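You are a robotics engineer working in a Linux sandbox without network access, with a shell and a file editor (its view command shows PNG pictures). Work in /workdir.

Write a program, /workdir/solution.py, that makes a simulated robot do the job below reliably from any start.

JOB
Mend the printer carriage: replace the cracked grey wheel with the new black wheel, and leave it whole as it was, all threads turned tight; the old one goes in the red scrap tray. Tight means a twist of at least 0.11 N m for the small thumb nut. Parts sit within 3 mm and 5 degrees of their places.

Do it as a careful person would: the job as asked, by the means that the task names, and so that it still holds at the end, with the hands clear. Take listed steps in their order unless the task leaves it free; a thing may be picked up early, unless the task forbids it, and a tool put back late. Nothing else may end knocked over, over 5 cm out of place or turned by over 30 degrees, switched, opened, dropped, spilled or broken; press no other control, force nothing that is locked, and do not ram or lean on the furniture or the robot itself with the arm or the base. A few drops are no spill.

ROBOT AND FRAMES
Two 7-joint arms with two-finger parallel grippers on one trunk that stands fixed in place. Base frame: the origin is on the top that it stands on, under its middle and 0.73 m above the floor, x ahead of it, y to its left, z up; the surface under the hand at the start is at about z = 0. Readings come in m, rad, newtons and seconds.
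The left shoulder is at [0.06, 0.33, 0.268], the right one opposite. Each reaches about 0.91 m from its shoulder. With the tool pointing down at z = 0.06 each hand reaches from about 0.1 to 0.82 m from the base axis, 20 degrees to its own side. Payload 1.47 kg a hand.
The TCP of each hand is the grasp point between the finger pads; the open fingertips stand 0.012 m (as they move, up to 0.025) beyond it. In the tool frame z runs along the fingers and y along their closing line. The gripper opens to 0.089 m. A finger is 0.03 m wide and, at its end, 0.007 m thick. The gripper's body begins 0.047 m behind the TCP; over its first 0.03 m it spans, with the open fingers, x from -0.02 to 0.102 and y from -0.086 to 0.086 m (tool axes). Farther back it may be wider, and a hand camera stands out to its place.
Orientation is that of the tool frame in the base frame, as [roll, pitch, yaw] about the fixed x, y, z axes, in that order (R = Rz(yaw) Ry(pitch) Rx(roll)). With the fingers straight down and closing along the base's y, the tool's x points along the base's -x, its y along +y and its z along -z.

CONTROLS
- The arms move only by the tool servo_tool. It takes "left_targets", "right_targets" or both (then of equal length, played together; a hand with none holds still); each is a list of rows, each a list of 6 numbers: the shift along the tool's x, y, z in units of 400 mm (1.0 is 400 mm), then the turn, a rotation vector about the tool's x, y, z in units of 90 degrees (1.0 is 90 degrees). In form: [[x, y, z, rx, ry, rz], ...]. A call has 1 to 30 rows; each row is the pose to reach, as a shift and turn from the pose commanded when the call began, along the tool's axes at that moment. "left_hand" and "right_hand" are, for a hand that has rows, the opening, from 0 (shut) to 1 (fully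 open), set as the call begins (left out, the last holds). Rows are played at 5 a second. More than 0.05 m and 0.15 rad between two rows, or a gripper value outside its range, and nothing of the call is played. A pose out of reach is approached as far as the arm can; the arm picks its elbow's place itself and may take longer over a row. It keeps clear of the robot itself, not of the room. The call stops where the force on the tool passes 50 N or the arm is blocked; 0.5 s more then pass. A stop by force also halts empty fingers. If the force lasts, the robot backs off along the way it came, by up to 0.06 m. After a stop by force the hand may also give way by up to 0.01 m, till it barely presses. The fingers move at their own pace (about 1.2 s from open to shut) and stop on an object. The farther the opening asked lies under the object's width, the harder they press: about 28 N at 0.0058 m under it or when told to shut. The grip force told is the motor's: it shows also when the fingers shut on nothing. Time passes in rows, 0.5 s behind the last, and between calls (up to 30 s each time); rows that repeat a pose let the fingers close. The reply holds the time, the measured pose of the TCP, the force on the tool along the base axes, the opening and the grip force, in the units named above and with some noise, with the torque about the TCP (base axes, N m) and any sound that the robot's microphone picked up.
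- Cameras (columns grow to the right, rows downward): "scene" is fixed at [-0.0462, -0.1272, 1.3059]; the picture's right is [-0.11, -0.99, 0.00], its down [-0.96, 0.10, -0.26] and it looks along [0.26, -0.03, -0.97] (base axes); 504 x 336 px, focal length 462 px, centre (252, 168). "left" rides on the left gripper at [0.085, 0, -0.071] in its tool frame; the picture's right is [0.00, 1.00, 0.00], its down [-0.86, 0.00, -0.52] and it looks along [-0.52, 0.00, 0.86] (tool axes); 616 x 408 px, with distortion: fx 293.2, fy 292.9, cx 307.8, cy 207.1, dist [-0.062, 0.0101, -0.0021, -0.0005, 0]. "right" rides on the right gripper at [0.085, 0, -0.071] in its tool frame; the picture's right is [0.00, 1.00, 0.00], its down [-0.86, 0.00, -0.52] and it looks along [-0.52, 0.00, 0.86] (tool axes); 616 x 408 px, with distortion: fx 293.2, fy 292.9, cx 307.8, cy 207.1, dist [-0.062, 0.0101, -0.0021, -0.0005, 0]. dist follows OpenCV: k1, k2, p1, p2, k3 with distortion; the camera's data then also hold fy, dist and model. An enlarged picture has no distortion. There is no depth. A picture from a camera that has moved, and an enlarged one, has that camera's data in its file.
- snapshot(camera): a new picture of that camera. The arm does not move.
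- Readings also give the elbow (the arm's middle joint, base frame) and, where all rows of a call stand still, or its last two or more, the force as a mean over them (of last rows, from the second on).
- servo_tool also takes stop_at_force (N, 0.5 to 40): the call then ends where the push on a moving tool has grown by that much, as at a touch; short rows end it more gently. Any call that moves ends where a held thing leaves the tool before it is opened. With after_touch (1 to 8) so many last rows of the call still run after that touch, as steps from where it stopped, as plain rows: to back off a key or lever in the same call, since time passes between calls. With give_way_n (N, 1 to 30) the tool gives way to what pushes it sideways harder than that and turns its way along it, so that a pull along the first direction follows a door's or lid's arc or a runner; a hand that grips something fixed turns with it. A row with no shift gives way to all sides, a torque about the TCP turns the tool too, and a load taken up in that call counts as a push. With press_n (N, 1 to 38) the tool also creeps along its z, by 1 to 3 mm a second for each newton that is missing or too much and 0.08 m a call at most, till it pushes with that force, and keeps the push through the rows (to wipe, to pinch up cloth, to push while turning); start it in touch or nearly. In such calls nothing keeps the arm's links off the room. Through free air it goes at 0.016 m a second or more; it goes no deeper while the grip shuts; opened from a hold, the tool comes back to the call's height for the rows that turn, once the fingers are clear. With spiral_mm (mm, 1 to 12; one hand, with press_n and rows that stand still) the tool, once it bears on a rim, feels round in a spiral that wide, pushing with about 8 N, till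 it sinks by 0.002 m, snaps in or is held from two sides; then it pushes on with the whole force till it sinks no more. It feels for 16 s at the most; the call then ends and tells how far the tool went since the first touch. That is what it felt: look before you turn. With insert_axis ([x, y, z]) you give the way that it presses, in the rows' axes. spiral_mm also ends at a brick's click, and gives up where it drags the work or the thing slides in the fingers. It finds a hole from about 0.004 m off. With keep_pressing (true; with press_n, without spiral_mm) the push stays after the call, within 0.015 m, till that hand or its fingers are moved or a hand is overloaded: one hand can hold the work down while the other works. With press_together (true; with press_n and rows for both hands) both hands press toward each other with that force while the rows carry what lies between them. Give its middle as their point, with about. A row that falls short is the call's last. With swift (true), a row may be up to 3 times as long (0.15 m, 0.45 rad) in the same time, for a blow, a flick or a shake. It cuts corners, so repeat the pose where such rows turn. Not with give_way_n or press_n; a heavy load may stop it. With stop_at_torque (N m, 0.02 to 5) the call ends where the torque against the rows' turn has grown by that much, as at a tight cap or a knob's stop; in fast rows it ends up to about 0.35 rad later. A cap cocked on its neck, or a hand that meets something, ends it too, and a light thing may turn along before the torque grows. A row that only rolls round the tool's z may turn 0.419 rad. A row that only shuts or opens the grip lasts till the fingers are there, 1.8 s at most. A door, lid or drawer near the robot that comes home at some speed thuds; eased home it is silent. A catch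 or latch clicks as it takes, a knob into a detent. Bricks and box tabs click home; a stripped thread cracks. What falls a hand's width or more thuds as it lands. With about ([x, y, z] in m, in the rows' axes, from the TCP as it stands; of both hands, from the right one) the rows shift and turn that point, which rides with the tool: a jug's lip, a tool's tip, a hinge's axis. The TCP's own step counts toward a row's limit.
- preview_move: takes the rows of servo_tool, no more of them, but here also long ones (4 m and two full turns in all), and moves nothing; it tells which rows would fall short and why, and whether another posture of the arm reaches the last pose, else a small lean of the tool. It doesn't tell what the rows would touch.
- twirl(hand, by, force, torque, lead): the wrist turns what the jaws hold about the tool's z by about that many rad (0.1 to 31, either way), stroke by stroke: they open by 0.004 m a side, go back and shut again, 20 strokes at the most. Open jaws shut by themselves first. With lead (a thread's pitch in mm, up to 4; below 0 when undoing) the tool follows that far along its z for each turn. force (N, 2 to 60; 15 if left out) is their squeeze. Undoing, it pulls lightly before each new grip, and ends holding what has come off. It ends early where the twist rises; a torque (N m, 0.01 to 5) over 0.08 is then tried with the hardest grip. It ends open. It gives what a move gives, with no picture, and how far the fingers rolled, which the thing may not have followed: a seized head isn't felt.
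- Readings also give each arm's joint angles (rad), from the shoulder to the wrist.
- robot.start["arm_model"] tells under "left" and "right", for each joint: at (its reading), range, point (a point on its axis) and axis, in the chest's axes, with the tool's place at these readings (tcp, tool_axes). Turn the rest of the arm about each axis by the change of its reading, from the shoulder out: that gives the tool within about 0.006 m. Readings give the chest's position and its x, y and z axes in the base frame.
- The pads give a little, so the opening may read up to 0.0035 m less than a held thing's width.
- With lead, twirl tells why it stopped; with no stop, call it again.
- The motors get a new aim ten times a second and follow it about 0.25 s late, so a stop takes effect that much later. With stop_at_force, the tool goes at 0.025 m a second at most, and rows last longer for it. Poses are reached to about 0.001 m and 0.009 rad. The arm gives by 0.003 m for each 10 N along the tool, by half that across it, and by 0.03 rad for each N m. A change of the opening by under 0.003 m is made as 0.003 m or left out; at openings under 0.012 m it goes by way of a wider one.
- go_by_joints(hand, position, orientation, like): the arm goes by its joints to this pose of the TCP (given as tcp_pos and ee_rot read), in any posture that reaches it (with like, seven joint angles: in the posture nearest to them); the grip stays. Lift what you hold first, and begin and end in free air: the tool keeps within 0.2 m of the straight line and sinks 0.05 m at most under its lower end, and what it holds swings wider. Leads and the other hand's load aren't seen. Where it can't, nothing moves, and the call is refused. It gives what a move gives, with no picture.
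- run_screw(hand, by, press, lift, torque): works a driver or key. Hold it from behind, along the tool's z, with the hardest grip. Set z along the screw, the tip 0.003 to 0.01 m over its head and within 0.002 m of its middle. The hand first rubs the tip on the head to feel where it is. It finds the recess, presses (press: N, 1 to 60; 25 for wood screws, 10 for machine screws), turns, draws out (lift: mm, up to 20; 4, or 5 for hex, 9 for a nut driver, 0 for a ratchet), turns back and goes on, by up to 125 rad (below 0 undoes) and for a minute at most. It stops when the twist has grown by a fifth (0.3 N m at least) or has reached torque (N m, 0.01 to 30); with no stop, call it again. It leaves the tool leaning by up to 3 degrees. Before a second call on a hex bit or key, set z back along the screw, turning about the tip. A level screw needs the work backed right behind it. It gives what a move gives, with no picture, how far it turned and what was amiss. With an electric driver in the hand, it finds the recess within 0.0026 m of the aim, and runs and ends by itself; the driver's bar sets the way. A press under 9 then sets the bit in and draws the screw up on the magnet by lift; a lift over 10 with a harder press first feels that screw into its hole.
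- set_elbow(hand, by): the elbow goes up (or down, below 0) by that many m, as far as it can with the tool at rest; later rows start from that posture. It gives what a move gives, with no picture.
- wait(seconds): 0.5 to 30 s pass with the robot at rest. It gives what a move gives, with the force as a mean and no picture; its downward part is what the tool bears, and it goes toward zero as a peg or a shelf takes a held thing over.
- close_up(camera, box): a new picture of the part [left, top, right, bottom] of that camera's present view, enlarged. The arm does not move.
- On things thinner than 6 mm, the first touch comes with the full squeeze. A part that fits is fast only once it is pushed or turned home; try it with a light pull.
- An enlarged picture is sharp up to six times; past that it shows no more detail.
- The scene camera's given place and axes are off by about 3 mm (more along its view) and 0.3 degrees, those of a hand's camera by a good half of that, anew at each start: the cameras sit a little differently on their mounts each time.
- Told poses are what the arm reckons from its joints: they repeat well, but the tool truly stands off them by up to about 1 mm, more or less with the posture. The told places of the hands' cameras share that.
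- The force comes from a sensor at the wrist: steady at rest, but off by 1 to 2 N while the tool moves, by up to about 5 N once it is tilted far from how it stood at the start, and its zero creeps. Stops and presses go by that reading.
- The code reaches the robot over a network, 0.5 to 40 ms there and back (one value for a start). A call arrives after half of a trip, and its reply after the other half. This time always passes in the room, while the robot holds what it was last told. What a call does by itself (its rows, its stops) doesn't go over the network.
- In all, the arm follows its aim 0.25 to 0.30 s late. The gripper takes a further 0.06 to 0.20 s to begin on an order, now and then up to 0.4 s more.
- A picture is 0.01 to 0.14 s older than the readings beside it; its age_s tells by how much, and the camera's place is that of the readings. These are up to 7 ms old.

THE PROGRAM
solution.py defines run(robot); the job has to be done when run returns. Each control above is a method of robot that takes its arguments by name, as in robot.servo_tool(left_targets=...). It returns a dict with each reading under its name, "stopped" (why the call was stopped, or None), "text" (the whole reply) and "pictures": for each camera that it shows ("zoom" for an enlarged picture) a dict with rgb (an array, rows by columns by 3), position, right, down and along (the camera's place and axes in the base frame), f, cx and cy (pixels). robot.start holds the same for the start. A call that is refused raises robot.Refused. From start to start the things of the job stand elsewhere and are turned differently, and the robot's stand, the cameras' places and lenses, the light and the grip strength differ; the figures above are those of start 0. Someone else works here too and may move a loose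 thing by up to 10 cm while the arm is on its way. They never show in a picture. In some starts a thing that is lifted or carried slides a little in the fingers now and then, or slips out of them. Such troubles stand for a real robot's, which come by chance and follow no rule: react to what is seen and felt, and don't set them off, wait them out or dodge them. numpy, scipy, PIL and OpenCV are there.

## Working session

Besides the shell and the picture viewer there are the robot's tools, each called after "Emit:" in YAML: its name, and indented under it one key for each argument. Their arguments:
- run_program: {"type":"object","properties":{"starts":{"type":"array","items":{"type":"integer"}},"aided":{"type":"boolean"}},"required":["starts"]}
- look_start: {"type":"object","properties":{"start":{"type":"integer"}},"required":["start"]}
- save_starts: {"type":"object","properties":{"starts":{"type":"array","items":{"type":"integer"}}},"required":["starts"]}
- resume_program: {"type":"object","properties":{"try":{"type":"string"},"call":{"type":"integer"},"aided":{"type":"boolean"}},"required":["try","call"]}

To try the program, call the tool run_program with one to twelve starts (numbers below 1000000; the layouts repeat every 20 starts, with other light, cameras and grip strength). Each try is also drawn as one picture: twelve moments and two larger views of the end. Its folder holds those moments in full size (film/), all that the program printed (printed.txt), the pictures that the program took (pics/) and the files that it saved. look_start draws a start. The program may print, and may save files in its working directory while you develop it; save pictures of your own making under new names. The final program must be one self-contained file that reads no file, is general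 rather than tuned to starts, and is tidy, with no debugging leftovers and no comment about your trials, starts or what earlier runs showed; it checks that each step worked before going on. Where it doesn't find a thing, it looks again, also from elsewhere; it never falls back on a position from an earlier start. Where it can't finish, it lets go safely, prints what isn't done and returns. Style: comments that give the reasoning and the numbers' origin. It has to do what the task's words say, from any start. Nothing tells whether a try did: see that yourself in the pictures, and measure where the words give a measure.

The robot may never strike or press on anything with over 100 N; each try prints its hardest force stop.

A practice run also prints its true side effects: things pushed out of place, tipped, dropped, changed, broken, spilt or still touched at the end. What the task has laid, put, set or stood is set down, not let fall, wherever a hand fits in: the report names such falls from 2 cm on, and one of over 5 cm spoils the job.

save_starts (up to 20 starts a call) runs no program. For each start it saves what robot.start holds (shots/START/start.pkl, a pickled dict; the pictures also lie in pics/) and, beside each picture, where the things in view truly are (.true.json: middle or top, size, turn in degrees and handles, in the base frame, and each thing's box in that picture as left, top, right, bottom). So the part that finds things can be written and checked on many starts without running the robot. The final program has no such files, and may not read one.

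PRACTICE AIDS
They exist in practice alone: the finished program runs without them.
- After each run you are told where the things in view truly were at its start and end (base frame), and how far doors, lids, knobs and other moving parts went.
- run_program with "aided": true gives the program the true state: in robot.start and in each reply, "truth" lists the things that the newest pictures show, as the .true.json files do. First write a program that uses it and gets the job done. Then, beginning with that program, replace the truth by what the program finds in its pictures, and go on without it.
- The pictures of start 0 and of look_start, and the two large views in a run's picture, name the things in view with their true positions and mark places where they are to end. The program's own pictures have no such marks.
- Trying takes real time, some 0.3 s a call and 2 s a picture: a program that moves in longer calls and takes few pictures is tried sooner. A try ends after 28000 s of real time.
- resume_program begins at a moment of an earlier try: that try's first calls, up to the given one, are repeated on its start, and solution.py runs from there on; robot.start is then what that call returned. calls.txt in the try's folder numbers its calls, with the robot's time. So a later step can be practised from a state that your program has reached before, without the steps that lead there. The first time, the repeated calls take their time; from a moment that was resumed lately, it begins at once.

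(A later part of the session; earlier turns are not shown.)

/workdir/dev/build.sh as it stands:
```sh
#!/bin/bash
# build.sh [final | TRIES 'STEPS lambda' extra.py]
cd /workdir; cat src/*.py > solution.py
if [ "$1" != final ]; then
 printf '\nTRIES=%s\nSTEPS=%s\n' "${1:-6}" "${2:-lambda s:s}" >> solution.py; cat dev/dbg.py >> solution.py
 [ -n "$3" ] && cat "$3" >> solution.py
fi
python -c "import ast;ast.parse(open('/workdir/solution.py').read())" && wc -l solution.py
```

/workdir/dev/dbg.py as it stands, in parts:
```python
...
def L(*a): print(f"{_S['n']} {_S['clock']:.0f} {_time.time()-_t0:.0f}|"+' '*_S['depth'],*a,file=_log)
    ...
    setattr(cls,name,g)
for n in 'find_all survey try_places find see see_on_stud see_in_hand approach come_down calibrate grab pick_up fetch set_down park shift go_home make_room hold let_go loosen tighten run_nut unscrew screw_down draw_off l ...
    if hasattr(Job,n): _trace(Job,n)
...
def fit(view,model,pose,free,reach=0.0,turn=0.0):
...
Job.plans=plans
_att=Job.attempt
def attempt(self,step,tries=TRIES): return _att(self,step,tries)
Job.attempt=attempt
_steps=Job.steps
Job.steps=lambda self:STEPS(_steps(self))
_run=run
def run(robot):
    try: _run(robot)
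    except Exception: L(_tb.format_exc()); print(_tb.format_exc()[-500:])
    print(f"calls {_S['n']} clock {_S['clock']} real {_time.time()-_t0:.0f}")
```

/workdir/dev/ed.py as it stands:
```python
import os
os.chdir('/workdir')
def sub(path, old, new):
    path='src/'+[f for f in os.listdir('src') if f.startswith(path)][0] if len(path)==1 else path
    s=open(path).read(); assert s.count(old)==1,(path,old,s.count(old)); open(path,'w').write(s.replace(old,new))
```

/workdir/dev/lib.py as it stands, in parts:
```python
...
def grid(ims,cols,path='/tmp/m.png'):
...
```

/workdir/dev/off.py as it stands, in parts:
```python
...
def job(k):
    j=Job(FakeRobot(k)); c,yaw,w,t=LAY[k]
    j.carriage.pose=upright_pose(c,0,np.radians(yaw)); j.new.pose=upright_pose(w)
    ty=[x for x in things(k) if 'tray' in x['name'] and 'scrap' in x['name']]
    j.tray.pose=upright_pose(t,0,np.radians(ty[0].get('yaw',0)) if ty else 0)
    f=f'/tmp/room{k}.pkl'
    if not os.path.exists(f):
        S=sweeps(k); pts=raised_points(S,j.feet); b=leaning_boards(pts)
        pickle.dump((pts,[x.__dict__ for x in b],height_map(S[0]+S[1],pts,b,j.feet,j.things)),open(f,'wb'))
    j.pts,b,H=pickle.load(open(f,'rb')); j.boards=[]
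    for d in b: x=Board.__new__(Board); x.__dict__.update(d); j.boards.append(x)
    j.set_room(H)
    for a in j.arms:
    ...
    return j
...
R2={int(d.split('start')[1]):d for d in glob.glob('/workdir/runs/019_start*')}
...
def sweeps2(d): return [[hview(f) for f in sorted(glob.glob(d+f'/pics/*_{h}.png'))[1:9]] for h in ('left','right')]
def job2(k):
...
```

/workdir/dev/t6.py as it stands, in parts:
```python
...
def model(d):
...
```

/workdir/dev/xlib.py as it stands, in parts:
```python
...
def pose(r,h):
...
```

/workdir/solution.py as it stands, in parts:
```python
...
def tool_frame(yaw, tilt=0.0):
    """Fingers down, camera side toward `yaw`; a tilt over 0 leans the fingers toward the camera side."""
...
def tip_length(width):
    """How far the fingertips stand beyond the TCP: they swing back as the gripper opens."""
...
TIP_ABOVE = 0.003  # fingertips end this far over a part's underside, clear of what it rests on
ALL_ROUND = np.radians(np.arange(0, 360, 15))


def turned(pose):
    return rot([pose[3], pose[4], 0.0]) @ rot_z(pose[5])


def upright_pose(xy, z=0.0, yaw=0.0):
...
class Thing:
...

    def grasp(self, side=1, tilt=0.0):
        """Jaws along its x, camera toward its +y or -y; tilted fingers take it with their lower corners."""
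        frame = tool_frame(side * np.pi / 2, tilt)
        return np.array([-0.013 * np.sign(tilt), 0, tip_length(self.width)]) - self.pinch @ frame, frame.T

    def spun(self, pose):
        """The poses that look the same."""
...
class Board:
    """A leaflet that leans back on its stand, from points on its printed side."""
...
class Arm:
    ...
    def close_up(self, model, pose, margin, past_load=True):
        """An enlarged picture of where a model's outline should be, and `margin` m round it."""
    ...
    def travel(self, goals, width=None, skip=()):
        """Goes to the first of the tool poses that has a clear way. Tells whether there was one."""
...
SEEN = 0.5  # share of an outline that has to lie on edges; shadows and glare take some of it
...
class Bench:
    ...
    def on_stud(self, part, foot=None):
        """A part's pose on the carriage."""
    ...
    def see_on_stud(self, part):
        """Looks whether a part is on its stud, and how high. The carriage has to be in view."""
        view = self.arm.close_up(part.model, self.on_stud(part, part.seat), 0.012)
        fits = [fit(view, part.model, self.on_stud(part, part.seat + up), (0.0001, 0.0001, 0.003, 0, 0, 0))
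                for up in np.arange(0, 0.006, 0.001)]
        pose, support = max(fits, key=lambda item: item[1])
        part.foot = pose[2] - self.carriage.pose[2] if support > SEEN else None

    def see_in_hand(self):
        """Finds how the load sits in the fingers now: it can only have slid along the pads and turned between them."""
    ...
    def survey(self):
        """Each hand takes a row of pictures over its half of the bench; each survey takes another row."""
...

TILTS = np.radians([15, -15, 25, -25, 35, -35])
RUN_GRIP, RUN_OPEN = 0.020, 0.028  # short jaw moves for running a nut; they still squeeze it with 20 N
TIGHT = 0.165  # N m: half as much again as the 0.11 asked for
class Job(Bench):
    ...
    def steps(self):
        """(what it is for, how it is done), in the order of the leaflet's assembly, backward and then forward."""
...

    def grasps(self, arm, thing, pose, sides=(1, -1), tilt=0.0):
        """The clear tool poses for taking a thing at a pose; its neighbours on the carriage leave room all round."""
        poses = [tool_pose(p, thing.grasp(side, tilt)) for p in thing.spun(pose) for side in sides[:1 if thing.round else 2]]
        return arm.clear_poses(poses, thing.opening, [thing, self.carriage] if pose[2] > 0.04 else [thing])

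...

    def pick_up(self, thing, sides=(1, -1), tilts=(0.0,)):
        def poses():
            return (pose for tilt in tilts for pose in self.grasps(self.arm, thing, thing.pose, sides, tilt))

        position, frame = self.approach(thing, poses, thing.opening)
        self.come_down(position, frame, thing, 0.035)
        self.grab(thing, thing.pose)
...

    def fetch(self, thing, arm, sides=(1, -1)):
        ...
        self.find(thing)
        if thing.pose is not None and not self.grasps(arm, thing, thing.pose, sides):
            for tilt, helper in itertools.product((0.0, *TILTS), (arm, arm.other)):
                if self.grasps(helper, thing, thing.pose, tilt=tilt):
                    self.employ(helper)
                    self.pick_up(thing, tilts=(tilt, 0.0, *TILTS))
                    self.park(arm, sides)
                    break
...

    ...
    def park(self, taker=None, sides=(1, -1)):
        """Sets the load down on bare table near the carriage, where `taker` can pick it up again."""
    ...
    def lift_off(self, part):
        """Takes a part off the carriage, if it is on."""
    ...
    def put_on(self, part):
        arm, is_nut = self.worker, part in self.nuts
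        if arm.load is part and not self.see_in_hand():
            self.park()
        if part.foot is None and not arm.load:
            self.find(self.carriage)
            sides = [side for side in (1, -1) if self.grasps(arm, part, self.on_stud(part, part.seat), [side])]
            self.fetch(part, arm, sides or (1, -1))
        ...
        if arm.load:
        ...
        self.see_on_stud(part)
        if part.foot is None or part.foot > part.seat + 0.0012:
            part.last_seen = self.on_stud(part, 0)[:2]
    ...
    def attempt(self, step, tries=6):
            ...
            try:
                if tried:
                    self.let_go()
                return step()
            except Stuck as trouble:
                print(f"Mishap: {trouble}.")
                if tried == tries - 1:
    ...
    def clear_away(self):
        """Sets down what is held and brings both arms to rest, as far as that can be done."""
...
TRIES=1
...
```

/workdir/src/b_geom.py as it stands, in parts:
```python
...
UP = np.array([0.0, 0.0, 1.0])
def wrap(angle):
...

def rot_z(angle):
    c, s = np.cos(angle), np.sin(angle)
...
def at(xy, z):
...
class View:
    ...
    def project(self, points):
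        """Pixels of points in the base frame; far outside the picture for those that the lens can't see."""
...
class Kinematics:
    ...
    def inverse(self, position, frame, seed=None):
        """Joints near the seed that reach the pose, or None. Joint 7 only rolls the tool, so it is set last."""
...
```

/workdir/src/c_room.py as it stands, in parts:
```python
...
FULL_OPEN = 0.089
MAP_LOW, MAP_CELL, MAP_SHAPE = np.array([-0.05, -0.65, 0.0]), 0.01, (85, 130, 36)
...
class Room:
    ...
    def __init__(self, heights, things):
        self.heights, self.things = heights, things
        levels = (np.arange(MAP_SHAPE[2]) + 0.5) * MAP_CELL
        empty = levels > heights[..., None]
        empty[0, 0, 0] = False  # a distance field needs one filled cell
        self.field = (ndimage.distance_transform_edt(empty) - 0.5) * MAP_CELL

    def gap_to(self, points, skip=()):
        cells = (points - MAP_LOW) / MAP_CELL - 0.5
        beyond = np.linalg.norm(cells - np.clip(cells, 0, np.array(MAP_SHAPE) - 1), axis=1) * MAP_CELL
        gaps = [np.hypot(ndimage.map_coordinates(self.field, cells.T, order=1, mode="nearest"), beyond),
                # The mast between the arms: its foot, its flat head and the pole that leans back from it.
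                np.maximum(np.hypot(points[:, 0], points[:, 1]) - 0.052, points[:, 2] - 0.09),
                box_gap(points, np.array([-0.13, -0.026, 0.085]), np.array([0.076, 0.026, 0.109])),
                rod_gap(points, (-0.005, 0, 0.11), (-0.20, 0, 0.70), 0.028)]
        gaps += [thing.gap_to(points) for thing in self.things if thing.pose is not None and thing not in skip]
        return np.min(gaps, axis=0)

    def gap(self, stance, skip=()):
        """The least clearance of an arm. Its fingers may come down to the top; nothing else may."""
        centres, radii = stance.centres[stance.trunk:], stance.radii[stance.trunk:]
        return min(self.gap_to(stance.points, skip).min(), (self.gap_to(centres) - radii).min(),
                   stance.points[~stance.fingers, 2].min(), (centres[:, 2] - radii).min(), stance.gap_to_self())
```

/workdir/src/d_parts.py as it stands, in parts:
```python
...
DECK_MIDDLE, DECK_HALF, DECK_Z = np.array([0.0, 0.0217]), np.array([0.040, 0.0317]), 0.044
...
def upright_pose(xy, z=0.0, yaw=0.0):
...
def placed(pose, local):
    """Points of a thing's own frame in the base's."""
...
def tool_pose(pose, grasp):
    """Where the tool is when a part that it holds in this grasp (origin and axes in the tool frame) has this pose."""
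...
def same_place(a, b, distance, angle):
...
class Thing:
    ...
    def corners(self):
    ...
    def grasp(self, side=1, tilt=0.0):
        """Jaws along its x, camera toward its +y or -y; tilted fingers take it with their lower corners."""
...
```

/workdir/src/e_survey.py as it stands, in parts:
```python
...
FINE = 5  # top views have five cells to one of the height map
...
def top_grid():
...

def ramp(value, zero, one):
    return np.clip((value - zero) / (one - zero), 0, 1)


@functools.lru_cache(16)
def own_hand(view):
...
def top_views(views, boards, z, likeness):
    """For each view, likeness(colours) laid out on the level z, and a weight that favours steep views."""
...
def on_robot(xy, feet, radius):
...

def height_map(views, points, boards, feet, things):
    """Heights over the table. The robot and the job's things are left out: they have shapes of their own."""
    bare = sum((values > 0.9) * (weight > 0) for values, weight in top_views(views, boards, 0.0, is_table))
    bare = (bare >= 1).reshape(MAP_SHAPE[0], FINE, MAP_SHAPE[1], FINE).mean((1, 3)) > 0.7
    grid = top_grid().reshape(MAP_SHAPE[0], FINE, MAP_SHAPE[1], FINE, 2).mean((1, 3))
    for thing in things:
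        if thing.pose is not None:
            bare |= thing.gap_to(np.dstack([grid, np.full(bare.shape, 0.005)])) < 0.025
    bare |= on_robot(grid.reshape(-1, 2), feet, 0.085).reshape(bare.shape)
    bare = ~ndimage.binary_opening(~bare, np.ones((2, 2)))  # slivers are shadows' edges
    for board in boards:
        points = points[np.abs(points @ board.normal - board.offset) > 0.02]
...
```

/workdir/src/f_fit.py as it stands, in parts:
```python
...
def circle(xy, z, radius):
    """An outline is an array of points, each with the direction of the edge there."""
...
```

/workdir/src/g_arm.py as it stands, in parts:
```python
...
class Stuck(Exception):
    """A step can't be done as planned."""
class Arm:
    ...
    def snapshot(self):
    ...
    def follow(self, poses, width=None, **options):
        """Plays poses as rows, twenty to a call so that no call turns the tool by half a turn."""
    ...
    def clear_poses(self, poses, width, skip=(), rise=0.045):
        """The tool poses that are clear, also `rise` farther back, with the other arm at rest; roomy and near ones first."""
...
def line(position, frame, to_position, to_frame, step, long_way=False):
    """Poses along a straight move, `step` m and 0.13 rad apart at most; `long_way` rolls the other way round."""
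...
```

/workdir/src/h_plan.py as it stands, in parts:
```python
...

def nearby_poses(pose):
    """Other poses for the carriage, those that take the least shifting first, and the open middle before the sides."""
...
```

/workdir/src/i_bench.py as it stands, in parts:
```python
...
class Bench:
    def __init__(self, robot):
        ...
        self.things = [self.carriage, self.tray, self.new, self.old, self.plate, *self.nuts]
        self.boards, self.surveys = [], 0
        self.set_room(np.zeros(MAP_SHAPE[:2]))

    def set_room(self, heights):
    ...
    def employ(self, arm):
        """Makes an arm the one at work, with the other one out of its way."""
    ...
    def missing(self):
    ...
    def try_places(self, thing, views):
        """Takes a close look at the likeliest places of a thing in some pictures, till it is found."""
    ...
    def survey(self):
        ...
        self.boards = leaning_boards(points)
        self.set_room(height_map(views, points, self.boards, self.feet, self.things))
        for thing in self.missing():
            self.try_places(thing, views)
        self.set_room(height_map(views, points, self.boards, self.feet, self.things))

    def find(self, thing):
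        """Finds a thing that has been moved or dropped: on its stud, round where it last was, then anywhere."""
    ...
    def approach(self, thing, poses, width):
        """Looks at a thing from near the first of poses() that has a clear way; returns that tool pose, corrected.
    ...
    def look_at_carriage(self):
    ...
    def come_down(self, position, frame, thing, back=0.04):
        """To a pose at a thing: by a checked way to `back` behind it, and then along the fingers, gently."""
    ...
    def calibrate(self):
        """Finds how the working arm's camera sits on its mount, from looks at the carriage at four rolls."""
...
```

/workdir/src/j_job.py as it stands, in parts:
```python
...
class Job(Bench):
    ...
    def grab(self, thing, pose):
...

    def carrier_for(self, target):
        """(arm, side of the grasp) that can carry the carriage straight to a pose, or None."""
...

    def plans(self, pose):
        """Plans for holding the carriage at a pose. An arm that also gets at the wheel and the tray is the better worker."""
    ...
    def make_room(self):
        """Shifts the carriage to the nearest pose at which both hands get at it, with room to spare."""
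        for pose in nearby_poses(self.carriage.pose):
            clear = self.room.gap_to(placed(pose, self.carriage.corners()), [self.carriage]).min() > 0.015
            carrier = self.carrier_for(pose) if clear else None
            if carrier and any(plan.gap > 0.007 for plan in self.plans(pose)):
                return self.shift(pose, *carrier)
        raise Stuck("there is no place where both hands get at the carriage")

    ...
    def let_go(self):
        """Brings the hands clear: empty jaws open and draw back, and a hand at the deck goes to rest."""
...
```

```bash
cd /workdir; cat > dev/t9.py <<'EOF'
exec(open('/workdir/dev/off.py').read())
j=job2(30); S=sweeps2(R2[30]); H=j.room.heights
c=[(i,k) for i,k in np.argwhere(H>0) if 0.1<MAP_LOW[0]+i*0.01<0.3 and -0.45<MAP_LOW[1]+k*0.01<-0.2]; print(c)
p=np.r_[MAP_LOW[:2]+(np.mean(c,0)+.5)*0.01,0]; ims=[]
for v in S[1]:
    u=v.project(p).astype(int); im=v.rgb.copy(); cv2.circle(im,tuple(map(int,u)),14,(0,255,0),1); ims.append(cv2.resize(im,None,fx=.6,fy=.6))
grid(ims,4)
EOF
python dev/t9.py
```

```text
[(np.int64(26), np.int64(31)), (np.int64(26), np.int64(32)), (np.int64(27), np.int64(31)), (np.int64(27), np.int64(32))]
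```

View /tmp/m.png

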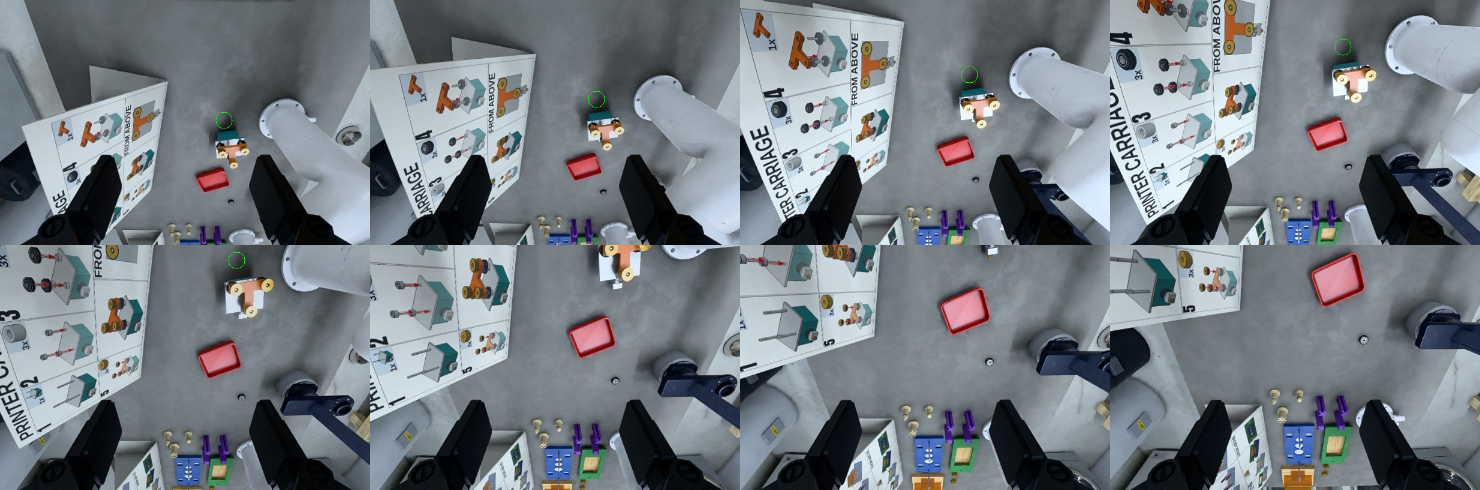

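```bash
cd /workdir; python dev/lg.py 18 0 315 346 -v -t | cut -c1-150 | sed 's/ he .*wh \(9[0-9]\|10[0-9]\)/ wh \1/' | cut -c1-130; echo; python dev/lg.py 18 9 348 368 -v | cut -c1-150
```

```text
315 # go l  P 100.2,60.1,359.6 -120 F -0.8,1.1,0.2 T 0.03 w 0.0889  
316 # se l hand=0.404 n=1 P 100.6,60.0,359.6 -120 F -0.8,1.2,0.3 T 0.02 w 0.0365  
317 # se l force=8 hand=0.404 n=8 P 100.8,59.7,88.3 -120 F -0.5,1.0,0.2 T 0.02 w 0.0365  
318 @ clos l wh 97,53,5/-124 wh 280,-56,59/5 wh 335,-51,59/5 pl 302,40,6/30 nu 444,-245,7/-42 nu 382,-139,7/-9 nu 220,-100,7/-141 
318 fit 99.1,53.8,0.0 0.0 d 3.3,2.1,0.0,0.0,0.0,0.0 s 1.00
319 # se l force=8 n=1 P 100.5,55.9,88.3 -120 F -0.6,1.1,0.0 T 0.01 w 0.0365  
320 # se l force=8 n=1 P 100.3,56.3,64.2 -120 F -0.6,1.1,0.4 T 0.02 w 0.0365  
321 # se l force=8 n=2 P 96.9,48.8,34.7 -120 F -0.9,0.8,0.2 T 0.03 w 0.0365  
322 # se l force=8 n=1 P 96.3,48.0,30.8 -120 F -0.7,1.3,0.2 T 0.02 w 0.0365  
322 > grab  black wheel [0.0991 0.0538 0.     0.     0.     0.    ]
323 # se l hand=0.202 n=1 P 96.4,48.1,30.7 -120 F -0.7,1.3,0.2 T 0.02 w 0.0175  
323 !! the fingers didn't shut on the black wheel
323 !! the fingers didn't shut on the black wheel
323 !! the fingers didn't shut on the black wheel
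323 !! the fingers didn't shut on the black wheel
323 > let_go 
324 # se l hand=0.382 n=1 P 96.4,48.1,30.6 -120 F -0.7,1.3,0.2 T 0.01 w 0.0334  
325 # se l n=1 P 98.3,53.1,50.6 -120 F -0.8,1.0,0.2 T 0.02 w 0.0334  
326 # se l n=4 P 98.3,54.1,144.4 -120 F -0.7,1.1,-0.1 T 0.03 w 0.0334  
326 > put_on  black wheel
326 > fetch  black wheel right <2>
327 # go l  P 98.7,54.7,199.9 -120 F -1.1,1.3,0.0 T 0.03 w 0.0334  
328 # go l  P 330.3,490.3,360.0 90 F -0.5,1.6,-0.1 T -0.03 w 0.0334  
328 > pick_up  black wheel
329 # go r  P 105.7,60.7,359.8 -135 F 0.4,-0.3,0.7 T 0.01 w 0.0885  
330 # se r hand=0.404 n=1 P 105.7,60.5,360.0 -135 F 0.5,-0.2,0.5 T 0.01 w 0.0365  
331 # se r force=8 hand=0.404 n=8 P 105.8,60.7,88.0 -135 F 0.5,-0.5,1.1 T 0.0 w 0.0365  
332 @ clos r wh 105,-23,5/-124 wh 280,-56,59/5 wh 335,-51,59/5 pl 302,40,6/30 nu 444,-245,7/-42 nu 382,-139,7/-9 nu 220,-100,7/-14
332 fit 87.3,42.9,0.0 0.0 d -11.9,-10.9,0.0,0.0,0.0,0.0 s 0.07
333 # se r hand=0.41 n=3 P 105.3,60.8,170.3 -135 F 0.4,0.0,0.9 T 0.01 w 0.0365  
334 # se r hand=0.41 n=8 P 337.8,-66.6,168.8 -165 F 0.4,-0.3,0.7 T 0.0 w 0.0365  
335 @ clos r wh 105,-23,5/-124 wh 280,-56,59/5 wh 335,-51,59/5 pl 302,40,6/30 nu 444,-245,7/-42 nu 382,-139,7/-9 nu 220,-100,7/-14
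335 fit 310.3,-96.5,-0.1 365.0 d -1.2,-0.8,0.0,0.0,0.0,-20.6 s 0.82
335 fit 310.2,-96.5,-0.1 365.0 d -1.2,-0.8,0.0,0.0,0.0,-21.4 s 0.69
336 # se r hand=1.0 n=4 P 338.0,-66.7,299.8 -165 F 0.2,0.2,0.9 T 0.01 w 0.0889  
337 # se r hand=1.0 n=8 P 99.0,53.8,299.6 -135 F 0.1,0.0,0.9 T 0.01 w 0.0889  
338 @ snap r wh 105,-23,5/-124 wh 280,-56,59/5 wh 335,-51,59/5 pl 302,40,6/30 nu 444,-245,7/-42 nu 382,-139,7/-9 nu 220,-100,7/-14
339 # se r hand=1.0 n=9 P 99.2,53.8,300.1 165 F 0.4,-0.4,0.9 T 0.01 w 0.0889  
340 @ snap r wh 105,-23,5/-124 wh 280,-56,59/5 wh 335,-51,59/5 pl 302,40,6/30 nu 444,-245,7/-42 nu 382,-139,7/-9 nu 220,-100,7/-14
341 # se r hand=1.0 n=9 P 99.6,53.8,299.9 105 F 0.1,-0.2,0.7 T 0.01 w 0.0889  
342 @ snap r wh 105,-23,5/-124 wh 280,-56,59/5 wh 335,-51,59/5 pl 302,40,6/30 nu 444,-245,7/-42 nu 382,-139,7/-9 nu 220,-100,7/-14
342 > try_places  black wheel <3>
343 # se r hand=1.0 n=3 P 102.8,-24.9,299.9 105 F 0.3,0.1,0.6 T 0.01 w 0.0889  
344 # se r hand=1.0 n=3 P 103.1,-25.7,199.9 105 F 0.2,-0.3,0.7 T 0.0 w 0.0889  
345 @ clos r wh 105,-23,5/-124 wh 280,-56,59/5 wh 335,-51,59/5 pl 302,40,6/30 nu 444,-245,7/-42 nu 382,-139,7/-9 nu 220,-100,7/-14
345 fit 103.7,-23.9,0.0 0.0 d 0.7,1.1,0.0,0.0,0.0,0.0 s 0.99
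346 # se r hand=0.404 n=15 P 113.3,-24.0,200.1 0 F 0.4,-0.2,0.6 T 0.03 w 0.0357  

348 # se l n=2 P 369.8,-88.5,127.5 -0 F 1.0,0.4,-0.4 T 0.01 w 0.0239  
349 # se l force=8 n=1 P 369.6,-88.6,127.3 -1 F 1.1,0.3,-0.1 T 0.01 w 0.0239  
350 # se l force=8 n=1 P 369.6,-88.8,128.3 -1 F 1.2,0.3,-0.3 T 0.01 w 0.0239  
350 > see_in_hand 
351 fit 369.4,-88.5,101.2 -15.6 d 0.1,0.1,0.7,0.4,8.9,0.0 s 0.95
351 = True
352 # se l force=6 n=1 P 368.7,-87.9,117.3 -1 F 1.2,0.3,-0.1 T 0.01 w 0.0239  
353 # se l force=4.0 n=20 P 369.0,-88.7,93.4 -1 F 1.1,0.4,-0.2 T 0.01 w 0.0239  
354 # se l force=4.0 n=12 P 368.8,-88.5,81.7 -1 F 0.9,0.5,0.6 T 0.01 w 0.0239 stopped in row 12 (left hand): the force on the tool changed by as much 
355 # se l hand=0.404 n=1 P 368.8,-88.5,81.6 -1 F 1.0,0.4,0.3 T 0.01 w 0.0359  
355 > let_go 
356 # se l hand=0.403 n=1 P 368.8,-88.5,81.6 -1 F 1.0,0.4,0.2 T 0.01 w 0.0359  
357 # se l n=1 P 368.4,-87.6,101.1 -1 F 1.1,0.2,-0.1 T 0.0 w 0.0359  
358 # se l n=2 P 368.5,-87.5,144.7 -1 F 0.9,1.0,-0.3 T 0.01 w 0.0359  
359 # se l hand=0.403 n=1 P 368.5,-87.5,170.5 -1 F 1.1,0.4,-0.3 T 0.0 w 0.0359  
360 # se l hand=0.403 n=1 P 351.6,-106.3,170.6 0 F 0.8,0.7,-0.5 T 0.01 w 0.0359  
361 fit 368.3,-88.6,0.0 214.9 d -0.7,-0.3,-0.0,0.0,0.0,-3.2 s 0.90
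361 > see_on_stud  black wheel
362 fit 368.3,-88.6,53.1 214.9 d 0.0,0.0,-0.9,0.0,0.0,0.0 s 0.30
362 fit 368.3,-88.6,55.1 214.9 d -0.0,0.0,0.1,0.0,0.0,0.0 s 0.26
362 fit 368.3,-88.6,56.4 214.9 d -0.0,-0.0,0.4,0.0,0.0,0.0 s 0.28
362 fit 368.3,-88.6,56.5 214.9 d 0.0,-0.0,-0.5,0.0,0.0,0.0 s 0.28
362 fit 368.3,-88.6,57.8 214.9 d -0.0,0.0,-0.2,0.0,0.0,0.0 s 0.19
362 fit 368.3,-88.6,59.6 214.9 d -0.0,-0.0,0.6,0.0,0.0,0.0 s 0.26
362 !! the black wheel isn't down on its seat
362 > let_go 
362 > put_on  black wheel
362 > fetch  black wheel left <2>
363 # se l hand=0.403 n=1 P 350.7,-106.9,170.6 -0 F 1.0,0.4,-0.1 T 0.01 w 0.0359  
364 fit 368.6,-88.5,0.0 214.9 d 0.4,0.1,-0.0,0.0,0.0,0.2 s 0.87
364 fit 368.6,-88.5,0.0 214.9 d 0.3,0.1,-0.0,0.0,0.0,0.9 s 0.92
364 > see_on_stud  black wheel
365 fit 368.6,-88.6,54.3 214.9 d 0.0,-0.1,0.3,0.0,0.0,0.0 s 0.88
365 fit 368.6,-88.6,54.3 214.9 d 0.0,-0.1,-0.7,0.0,0.0,0.0 s 0.88
365 fit 368.6,-88.6,54.4 214.9 d 0.0,-0.1,-1.7,0.0,0.0,0.0 s 0.87
365 fit 368.6,-88.5,57.1 214.9 d 0.0,-0.0,0.1,0.0,0.0,0.0 s 0.28
365 fit 368.6,-88.5,57.5 214.9 d 0.0,-0.0,-0.5,0.0,0.0,0.0 s 0.31
365 fit 368.6,-88.5,59.9 214.9 d -0.0,-0.0,0.9,0.0,0.0,0.0 s 0.22
365 > let_go 
366 # se l hand=0.403 n=1 P 351.0,-106.9,170.4 -0 F 1.2,0.6,-0.1 T 0.01 w 0.0359  
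367 fit 368.5,-88.3,0.0 214.9 d -0.1,0.2,-0.0,0.0,0.0,0.3 s 0.92
367 > see_on_stud  black wheel
368 fit 368.5,-88.4,54.2 214.9 d -0.0,-0.1,0.2,0.0,0.0,0.0 s 0.86
368 fit 368.5,-88.4,54.2 214.9 d -0.0,-0.1,-0.8,0.0,0.0,0.0 s 0.86
368 fit 368.5,-88.4,54.2 214.9 d -0.0,-0.1,-1.8,0.0,0.0,0.0 s 0.86
368 fit 368.5,-88.3,57.2 214.9 d -0.0,-0.0,0.1,0.0,0.0,0.0 s 0.26
368 fit 368.5,-88.3,57.4 214.9 d -0.0,-0.0,-0.6,0.0,0.0,0.0 s 0.28
368 fit 368.5,-88.3,60.0 214.9 d -0.0,-0.0,0.9,0.0,0.0,0.0 s 0.25
368 > put_on  back plate
368 > fetch  back plate left <1>
368 > pick_up  back plate <1>
```

```bash
cd /workdir; cp -r src /tmp/src_018; cat > /tmp/e.py <<'EOF'
exec(open('/workdir/dev/ed.py').read())
# --- room: signed field, margin taken back round a thing
sub('c','''        self.heights, self.things = heights, things
        levels = (np.arange(MAP_SHAPE[2]) + 0.5) * MAP_CELL
        empty = levels > heights[..., None]
        empty[0, 0, 0] = False  # a distance field needs one filled cell
        self.field = (ndimage.distance_transform_edt(empty) - 0.5) * MAP_CELL

    def gap_to(self, points, skip=()):
        cells = (points - MAP_LOW) / MAP_CELL - 0.5
        beyond = np.linalg.norm(cells - np.clip(cells, 0, np.array(MAP_SHAPE) - 1), axis=1) * MAP_CELL
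        gaps = [np.hypot(ndimage.map_coordinates(self.field, cells.T, order=1, mode="nearest"), beyond),
''','''        self.heights, self.things = heights, things
        empty = (np.arange(MAP_SHAPE[2]) + 0.5) * MAP_CELL > heights[..., None]
        empty[0, 0, 0] = False  # a distance field needs one filled cell
        outside, inside = (ndimage.distance_transform_edt(cells) - 0.5 for cells in (empty, ~empty))
        self.field = np.where(empty, outside, -inside) * MAP_CELL

    def mapped_gap(self, points):
        cells = (points - MAP_LOW) / MAP_CELL - 0.5
        beyond = np.linalg.norm(cells - np.clip(cells, 0, np.array(MAP_SHAPE) - 1), axis=1) * MAP_CELL
        return ndimage.map_coordinates(self.field, cells.T, order=1, mode="nearest") + beyond / 2

    def allow_for(self, middle, radius):
        """The map is drawn wide. Round a part that lies within its margin, takes back what the part takes up."""
        lacking = radius + 0.002 - self.mapped_gap(middle[None])[0]
        if lacking > 0:
            cells = MAP_LOW + (np.moveaxis(np.indices(MAP_SHAPE), 0, -1) + 0.5) * MAP_CELL
            self.field += lacking * ramp(np.linalg.norm(cells - middle, axis=-1), 0.14, 0.08)

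    def gap_to(self, points, skip=()):
        gaps = [self.mapped_gap(points),
''')
sub('e','''def ramp(value, zero, one):
    return np.clip((value - zero) / (one - zero), 0, 1)


''','')
sub('b','''def rot_z(angle):''','''def ramp(value, zero, one):
    return np.clip((value - zero) / (one - zero), 0, 1)


def rot_z(angle):''')
# --- map: bare cells add up over all pictures
sub('e','''def height_map(views, points, boards, feet, things):
    """Heights over the table. The robot and the job's things are left out: they have shapes of their own."""
    bare = sum((values > 0.9) * (weight > 0) for values, weight in top_views(views, boards, 0.0, is_table))
    bare = (bare >= 1).reshape(MAP_SHAPE[0], FINE, MAP_SHAPE[1], FINE).mean((1, 3)) > 0.7
    grid = top_grid().reshape(MAP_SHAPE[0], FINE, MAP_SHAPE[1], FINE, 2).mean((1, 3))
    for thing in things:
        if thing.pose is not None:
            bare |= thing.gap_to(np.dstack([grid, np.full(bare.shape, 0.005)])) < 0.025
    bare |= on_robot(grid.reshape(-1, 2), feet, 0.085).reshape(bare.shape)
    bare = ~ndimage.binary_opening(~bare, np.ones((2, 2)))  # slivers are shadows' edges
''','''def coarse(fine):
    return fine.reshape(MAP_SHAPE[0], FINE, MAP_SHAPE[1], FINE, *fine.shape[2:]).mean((1, 3))


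def bare_table(views, boards, feet, things):
    """The cells that a view shows bare; also those of the robot and the job's things, which have shapes of their own."""
    shown = sum((values > 0.9) * (weight > 0) for values, weight in top_views(views, boards, 0.0, is_table))
    grid = coarse(top_grid())
    bare = (coarse(shown >= 1) > 0.7) | on_robot(grid.reshape(-1, 2), feet, 0.085).reshape(MAP_SHAPE[:2])
    for thing in things:
        if thing.pose is not None:  # its shadow is about half as wide as it is high
            bare |= thing.gap_to(np.dstack([grid, np.full(bare.shape, 0.005)])) < max(0.025, 0.45 * thing.blocks.max())
    return bare


def height_map(bare, points, boards):
    grid = coarse(top_grid())
    bare = ~ndimage.binary_opening(~bare, np.ones((2, 2)))  # slivers are shadows' edges
''')
sub('e','max(0.025, 0.45 * thing.blocks.max())','max(0.025, 0.45 * thing.blocks[..., 2].max())')
sub('i','''        self.boards, self.surveys = [], 0
''','''        self.boards, self.bare, self.surveys = [], np.zeros(MAP_SHAPE[:2], bool), 0
''')
sub('i','''        self.set_room(height_map(views, points, self.boards, self.feet, self.things))
        for thing in self.missing():
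            self.try_places(thing, views)
        self.set_room(height_map(views, points, self.boards, self.feet, self.things))
''','''        self.bare |= bare_table(views, self.boards, self.feet, self.things)
        self.set_room(height_map(self.bare, points, self.boards))
        nearer = []
        for thing in self.missing():
            self.try_places(thing, views)
            nearer.append(self.arm.snapshot())  # from nearer, a soft shadow no longer looks like an edge
        self.bare |= bare_table(nearer or views, self.boards, self.feet, self.things)
        self.set_room(height_map(self.bare, points, self.boards))
''')
# --- routes for the carriage
s=open('src/j_job.py').read()
a=s.index('    def carrier_for'); b=s.index('    def plans(')
s=s[:a]+'''    def route(self, target):
        """(arm, side of its grasp, poses) for carrying the carriage low over the table to a pose, or None."""
        carriage, start = self.carriage, self.carriage.pose
        change = np.r_[(target - start)[:2], 0, 0, 0, wrap(target[5] - start[5])]
        across = np.array([-change[1], change[0], 0, 0, 0, 0])
        shell = np.array(list(itertools.product(*(np.linspace(a, b, 5) for a, b in zip(*carriage.blocks[0])))))
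        for bend in (0, 1, -1, 2, -2) if np.linalg.norm(across) > 0.06 else (0,):  # straight, else in a bow
            way = [start + k * change + bend * k * (1 - k) * across for k in np.linspace(0, 1, 9)]
            gaps = [self.room.gap_to(placed(pose, shell), [carriage]).min() for pose in way]
            if min(gaps) < min(0.01, gaps[0], max(gaps[-1], 0)) - 0.002:
                continue
            for arm, side in itertools.product((self.arm, self.arm.other), (1, -1)):
                poses = [tool_pose(pose, carriage.grasp(side)) for pose in way]
                if all(arm.clear_poses([pose], FULL_OPEN, [carriage], 0.07) for pose in poses):
                    if np.ptp([arm.kinematics.inverse(*pose)[6] for pose in poses]) < np.pi:
                        return arm, side, way
        return None

    def shift(self, arm, side, way):
        """Carries the carriage along a route, 0.003 m over the table."""
        carriage = self.carriage
        self.employ(arm)
        self.calibrate()
        position, frame = self.approach(carriage, lambda: [tool_pose(carriage.pose, carriage.grasp(side))], FULL_OPEN)
        if not same_place(carriage.pose, way[0], 0.015, 0.15):
            raise Stuck("the carriage was moved")
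        self.home = carriage.pose if self.home is None else self.home
        self.come_down(position, frame, carriage, 0.06)
        self.grab(carriage, carriage.pose)
        stops = [arm.aim, (position + 0.004 * UP, frame)]
        stops += [tool_pose(upright_pose(pose, arm.table_z + 0.004, pose[5]), arm.grasp) for pose in way[1:]]
        if arm.follow([pose for a, b in zip(stops, stops[1:]) for pose in line(*a, *b, 0.01)], stop_at_force=8):
            raise Stuck("the carriage met something")
        self.let_go()

    def go_home(self):
        """Back to where it stood, or as near as the things round that place allow."""
        self.find(self.carriage)
        self.look_at_carriage()
        if same_place(self.carriage.pose, self.home, 0.015, 0.2):
            return
        near = [self.home, *itertools.takewhile(lambda p: same_place(p, self.home, 0.04, 0.4), nearby_poses(self.home, 0.015, 0.17))]
        route = next(filter(None, map(self.route, near)), None)
        if route:
            self.shift(*route)
            self.look_at_carriage()
        if not same_place(self.carriage.pose, self.home, 0.04, 0.45):
            raise Stuck("the carriage isn't back in its place")

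'''+s[b:]
open('src/j_job.py','w').write(s)
sub('j','''        for pose in nearby_poses(self.carriage.pose):
            clear = self.room.gap_to(placed(pose, self.carriage.corners()), [self.carriage]).min() > 0.015
            carrier = self.carrier_for(pose) if clear else None
            if carrier and any(plan.gap > 0.007 for plan in self.plans(pose)):
                return self.shift(pose, *carrier)
''','''        for pose in nearby_poses(self.carriage.pose, 0.05, 0.5):
            clear = self.room.gap_to(placed(pose, self.carriage.corners()), [self.carriage]).min() > 0.015
            route = self.route(pose) if clear and not on_robot(pose[None, :2], self.feet, 0.15)[0] else None
            if route and any(plan.gap > 0.007 for plan in self.plans(pose)):
                return self.shift(*route)
''')
s=open('src/h_plan.py').read(); s=s[:s.index('def nearby_poses')]+'''def nearby_poses(pose, step, turn_step):
    """Other poses for the carriage, up to four steps away and three round; the least change first."""
    middle, poses = placed(pose, at(DECK_MIDDLE, 0)), []
    for i, j, k in itertools.product(range(-4, 5), range(-4, 5), range(-3, 4)):
        place, yaw = middle + step * np.array([i, j, 0]), pose[5] + k * turn_step
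        change = np.hypot(i, j) + 0.7 * abs(k) + 0.1 * np.hypot(place[0] - 0.32, place[1])  # ties go to the open middle
        poses.append((change, upright_pose(place - rot_z(yaw) @ at(DECK_MIDDLE, 0), pose[2], yaw)))
    return [pose for _, pose in sorted(poses, key=lambda item: item[0])][1:]
'''
open('src/h_plan.py','w').write(s)
EOF
python /tmp/e.py; cat > dev/t8.py <<'EOF'
exec(open('/workdir/dev/off.py').read())
for k in map(int,sys.argv[1:]):
    j=job2(k); C=j.carriage; p0=C.pose; t0=time.time()
    g=coarse(top_grid()); H=j.room.heights.copy(); H[(C.gap_to(np.dstack([g,np.full(H.shape,.005)]))<0.043)&(H==0.08)]=0; j.set_room(H)
    def sh(arm,side,way):
        print(k,'shift',arm.name,side,way[-1]-p0,way[4]-p0,[(x.worker.name[0],x.side,round(float(x.gap)*1000)) for x in j.plans(way[-1])[:3]],round(time.time()-t0),flush=True)
        C.pose=way[-1]+[0,0,0,0,0,0.3]; r=j.route(p0); print('  back',r and (r[0].name,r[1]))
    j.shift=sh
    try: j.make_room()
    except Stuck as e: print(k,e,time.time()-t0)
EOF
(timeout 550 python dev/t8.py 30 24 > /tmp/o30 & timeout 550 python dev/t8.py 34 36 32 33 26 39 > /tmp/o34; wait); cat /tmp/o30 /tmp/o34
```

```text
30 shift left 1 [ 0.1  -0.05  0.    0.    0.    0.  ] [ 0.05  -0.025  0.     0.     0.     0.   ] [('r', 1, 8), ('r', 1, 8)] 12
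  back ('left', 1)
24 shift left 1 [-0.    0.05  0.    0.    0.    0.  ] [-0.     0.025  0.     0.     0.     0.   ] [('l', 2, 10), ('l', 2, 10), ('r', 0, 10)] 6
  back ('left', -1)
34 shift right 1 [0.05 0.   0.   0.   0.   0.  ] [0.025 0.    0.    0.    0.    0.   ] [('r', 0, 10), ('r', 0, 10), ('r', 0, 10)] 10
  back ('right', 1)
36 shift right 1 [0.05 0.   0.   0.   0.   0.  ] [0.025 0.    0.    0.    0.    0.   ] [('l', 2, 10), ('l', 2, 10), ('l', 2, 10)] 9
  back ('right', 1)
32 shift right 1 [-0.003  0.01   0.     0.     0.    -0.5  ] [-0.002  0.005  0.     0.     0.    -0.25 ] [('r', 0, 10), ('r', 0, 10), ('r', 0, 10)] 5
  back ('right', 1)
33 shift right 1 [-0.005  0.009  0.     0.     0.    -0.5  ] [-0.003  0.005  0.     0.     0.    -0.25 ] [('l', 1, 9), ('l', 1, 9), ('l', 1, 9)] 6
  back ('right', 1)
26 shift right 1 [ 0.006  0.009  0.     0.     0.    -0.5  ] [ 0.003  0.005  0.     0.     0.    -0.25 ] [('r', 1, 8), ('r', 1, 8)] 3
  back ('right', 1)
39 shift right 1 [ 0.004  0.01   0.     0.     0.    -0.5  ] [ 0.002  0.005  0.     0.     0.    -0.25 ] [('r', 1, 8), ('r', 1, 8), ('l', 1, 7)] 3
  back ('right', 1)
```

```bash
cd /workdir; cat > /tmp/e.py <<'EOF'
exec(open('/workdir/dev/ed.py').read())
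sub('d','''    def grasp(self, side=1, tilt=0.0):
        """Jaws along its x, camera toward its +y or -y; tilted fingers take it with their lower corners."""
        frame = tool_frame(side * np.pi / 2, tilt)
        return np.array([-0.013 * np.sign(tilt), 0, tip_length(self.width)]) - self.pinch @ frame, frame.T
''','''    def grasp(self, side=1, style=UPRIGHT):
        """Jaws along its x, camera toward its +y or -y, and the fingers' lowest corners at the height of its pinch."""
        tilt, along_pads = style
        frame = tool_frame(side * np.pi / 2, tilt)
        tips = self.pinch + (0.015 * abs(np.sin(tilt)) + along_pads * np.sin(tilt)) * UP
        return np.array([along_pads, 0, tip_length(self.width)]) - tips @ frame, frame.T
''')
sub('d','''ALL_ROUND = np.radians(np.arange(0, 360, 15))
''','''ALL_ROUND = np.radians(np.arange(0, 360, 15))

# Styles of grasp: the hand's tilt, and where the part sits along the 0.03 m wide pads. A part that lies close
# to something is taken with the pads' edge, or by a leaning hand with their lower corners.
UPRIGHT = (0.0, 0.0)
STYLES = [UPRIGHT, (0.0, 0.01), (0.0, -0.01)] + [(t, -0.013 * np.sign(t)) for t in np.radians([15, -15, 25, -25, 35, -35])]
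''')
sub('j','''TILTS = np.radians([15, -15, 25, -25, 35, -35])
''','')
sub('j','''    def grasps(self, arm, thing, pose, sides=(1, -1), tilt=0.0):
        """The clear tool poses for taking a thing at a pose; its neighbours on the carriage leave room all round."""
        poses = [tool_pose(p, thing.grasp(side, tilt)) for p in thing.spun(pose) for side in sides[:1 if thing.round else 2]]
''','''    def grasps(self, arm, thing, pose, sides=(1, -1), style=UPRIGHT):
        """The clear tool poses for taking a thing at a pose; its neighbours on the carriage leave room all round."""
        if thing is self.plate:  # the fingers can only move away from its bar
            sides = [side for side in sides if side * style[1] >= 0]
        poses = [tool_pose(p, thing.grasp(side, style)) for p in thing.spun(pose) for side in sides[:1 if thing.round else 2]]
''')
sub('j','''    def pick_up(self, thing, sides=(1, -1), tilts=(0.0,)):
        def poses():
            return (pose for tilt in tilts for pose in self.grasps(self.arm, thing, thing.pose, sides, tilt))
''','''    def pick_up(self, thing, sides=(1, -1), styles=(UPRIGHT,)):
        def poses():
            return (pose for style in styles for pose in self.grasps(self.arm, thing, thing.pose, sides, style))
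''')
sub('j','''            for tilt, helper in itertools.product((0.0, *TILTS), (arm, arm.other)):
                if self.grasps(helper, thing, thing.pose, tilt=tilt):
                    self.employ(helper)
                    self.pick_up(thing, tilts=(tilt, 0.0, *TILTS))
''','''            self.room.allow_for(placed(thing.pose, thing.pinch), thing.width / 2)
            for style, helper in itertools.product(STYLES, (arm, arm.other)):
                if self.grasps(helper, thing, thing.pose, style=style):
                    self.employ(helper)
                    self.pick_up(thing, styles=(style, *STYLES))
''')
sub('i','''        view = self.arm.close_up(part.model, self.on_stud(part, part.seat), 0.012)
        fits = [fit(view, part.model, self.on_stud(part, part.seat + up), (0.0001, 0.0001, 0.003, 0, 0, 0))
                for up in np.arange(0, 0.006, 0.001)]
        pose, support = max(fits, key=lambda item: item[1])
        part.foot = pose[2] - self.carriage.pose[2] if support > SEEN else None
''','''        arm, foot = self.arm, part.seat
        # Under the TCP the camera sees it at 30 degrees, so a part that sits high seems to lie off its stud.
        arm.travel([(at(self.on_stud(part, 0), arm.position[2]), arm.aim[1])])
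        view = arm.close_up(part.model, self.on_stud(part, foot), 0.012)
        for reach in (0.004, 0.001):
            pose, support = fit(view, part.model, self.on_stud(part, foot), (0.002, 0.002, 0, 0, 0, 0), reach)
            sight, off = placed(pose, part.model.middle) - view.origin, (self.on_stud(part, foot) - pose)[:2]
            share = off @ sight[:2] / (sight[:2] @ sight[:2])
            foot += share * sight[2]
        there = support > SEEN and np.linalg.norm(off - share * sight[:2]) < 0.0015 and foot > part.seat - 0.003
        part.foot = foot if there else None
''')
sub('j','''        if arm.load is part and not self.see_in_hand():
            self.park()
''','''        if arm.load is part and not self.see_in_hand():
            self.park()
        if part.foot is not None and not is_nut:  # it has stuck on its way down
            self.lift_off(part)
''')
sub('j','''part.foot > part.seat + 0.0012:''','''part.foot > part.seat + (0.0015 if is_nut else 0.0025):''')
sub('j','''                if tried:
                    self.let_go()
''','''                if tried:
                    self.let_go()
                if tried in (2, 4) and not any(arm.load for arm in self.arms):
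                    self.survey()  # a shadow may have passed for an obstacle
''')
s=open('dev/dbg.py').read()
s=s.replace('''_att=Job.attempt
def attempt(self,step,tries=TRIES): return _att(self,step,tries)
''','''_att=Job.attempt
import pickle as _pk
def _save(j):
    T=j.things; ix=lambda x,l:None if x is None else l.index(x)
    st={k:v for k,v in j.arm.robot.start.items() if k not in('pictures','truth')}; st['pictures']=getattr(j,'_pics',None) or {h:dict(j.arm.robot.start['pictures'][h],rgb=None) for h in('left','right')}
    _pk.dump(dict(start=getattr(j,'_start',st),things=[{k:v for k,v in t.__dict__.items() if k in('pose','foot','last_seen','stud','lying')} for t in T],
      arms=[dict(mount_error=a.mount_error,table_z=a.table_z,calibrated=a.calibrated,aim=a.aim,grasp=a.grasp,load=ix(a.load,T)) for a in j.arms],
      H=j.room.heights,bare=j.bare,boards=[b.__dict__ for b in j.boards],surveys=j.surveys,arm=ix(j.arm,j.arms),worker=ix(j.worker,j.arms),home=j.home,
      loose=[ix(n,T) for n in j.loose],tight=[ix(n,T) for n in j.tight],step=_S.get('step',0),n=_S['n']),open(f"ck{_S['n']}.pkl",'wb'))
def _restore(robot,S):
    st=dict(S['start']); st['pictures']={h:dict(p,rgb=np.zeros((408,616,3),np.uint8)) for h,p in st['pictures'].items()}
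    j=Job(SimpleNamespace(start=st)); j._start=S['start']; T=j.things
    for t,d in zip(T,S['things']): t.__dict__.update(d)
    for a,d in zip(j.arms,S['arms']): a.__dict__.update(d); a.robot=robot; a.load=None if d['load'] is None else T[d['load']]
    j.arm.readings.update(robot.start); j.bare,j.surveys,j.home=S['bare'],S['surveys'],S['home']; j.boards=[]
    for d in S['boards']: x=Board.__new__(Board); x.__dict__.update(d); j.boards.append(x)
    j.set_room(S['H']); j.arm=j.arms[S['arm']]; j.worker=None if S['worker'] is None else j.arms[S['worker']]
    j.loose,j.tight=[T[i] for i in S['loose']],[T[i] for i in S['tight']]; _S['n'],_S['step']=S['n'],S['step']
    return j
def attempt(self,step,tries=TRIES):
    _save(self); r=_att(self,step,tries); _S['step']=_S.get('step',0)+1; return r
''')
s=s.replace('''    try: _run(robot)
''','''    try:
        if 'CK' in globals():
            import base64,zlib; S=_pk.loads(zlib.decompress(base64.b64decode(CK))); j=_restore(robot,S)
            if 'experiment' in globals(): experiment(j)
            else:
                try:
                    for _,step in j.steps()[S['step']:]: j.attempt(step)
                except Stuck as e: print('Not done',e)
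                j.clear_away()
        else: _run(robot)
''')
s=s.replace("make_room hold","turn_over make_room hold")
s=s.replace('''        except Stuck as e:
            L('!!',e); raise''','''        except Stuck as e:
            if not hasattr(e,'told'): L('!!',e); e.told=1
            raise''')
open('dev/dbg.py','w').write(s)
open('dev/ck.sh','w').write('''#!/bin/bash
# ck.sh runs/xxx/ckN.pkl : appends the checkpoint to solution.py
python -c "import base64,zlib,sys;print('CK=%r'%base64.b64encode(zlib.compress(open('$1','rb').read())).decode())" >> /workdir/solution.py
''')
EOF
python /tmp/e.py; chmod +x dev/ck.sh; dev/build.sh 4; cat > dev/t10.py <<'EOF'
exec(open('/workdir/dev/off.py').read())
j=job(0); n=j.nuts[0]; n.foot=None; b=j.boards[0]
for xy in [(0.4427,-0.2459),(0.452,-0.2459),(0.462,-0.2459)]:
    j.set_room(j.room.heights); n.pose=upright_pose(xy)
    print(xy,'foot dist',(np.array(xy)@b.normal[:2]-b.offset)/np.hypot(*b.normal[:2]),b.normal,j.room.mapped_gap(placed(n.pose,n.pinch)[None]))
    for k in range(2):
        print([[len(j.grasps(a,n,n.pose,style=s)) for s in STYLES] for a in j.arms]); j.room.allow_for(placed(n.pose,n.pinch),0.011)
EOF
python dev/t10.py
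```

```text
2123 solution.py
(0.4427, -0.2459) foot dist 0.012481542663972887 [-0.839  0.144  0.524] [-0.001]
[[0, 0, 0, 0, 0, 0, 0, 0, 0], [0, 0, 0, 0, 0, 0, 0, 0, 0]]
[[2, 0, 4, 0, 0, 1, 1, 2, 2], [1, 0, 3, 0, 0, 1, 1, 2, 1]]
(0.452, -0.2459) foot dist 0.003315672486960503 [-0.839  0.144  0.524] [-0.004]
[[0, 0, 0, 0, 0, 0, 0, 0, 0], [0, 0, 0, 0, 0, 0, 0, 0, 0]]
[[0, 0, 3, 0, 0, 0, 0, 0, 0], [0, 0, 2, 0, 0, 0, 0, 0, 0]]
(0.462, -0.2459) foot dist -0.006540101896923706 [-0.839  0.144  0.524] [-0.007]
[[0, 0, 0, 0, 0, 0, 0, 0, 0], [0, 0, 0, 0, 0, 0, 0, 0, 0]]
[[0, 0, 1, 0, 0, 0, 0, 0, 0], [0, 0, 1, 0, 0, 0, 0, 0, 0]]
```

```bash
cd /workdir; python - <<'EOF'
exec(open('/workdir/dev/ed.py').read())
sub('d','STYLES = [UPRIGHT, (0.0, 0.01), (0.0, -0.01)]','STYLES = [(0.0, 0.01), (0.0, -0.01), UPRIGHT]')
EOF
sed -i 's/height_map(S\[0\]+S\[1\],pts,b,j.feet,j.things)/height_map(bare_table(S[0]+S[1],b,j.feet,j.things),pts,b)/' dev/off.py; dev/build.sh 4
```

```text
2123 solution.py
```

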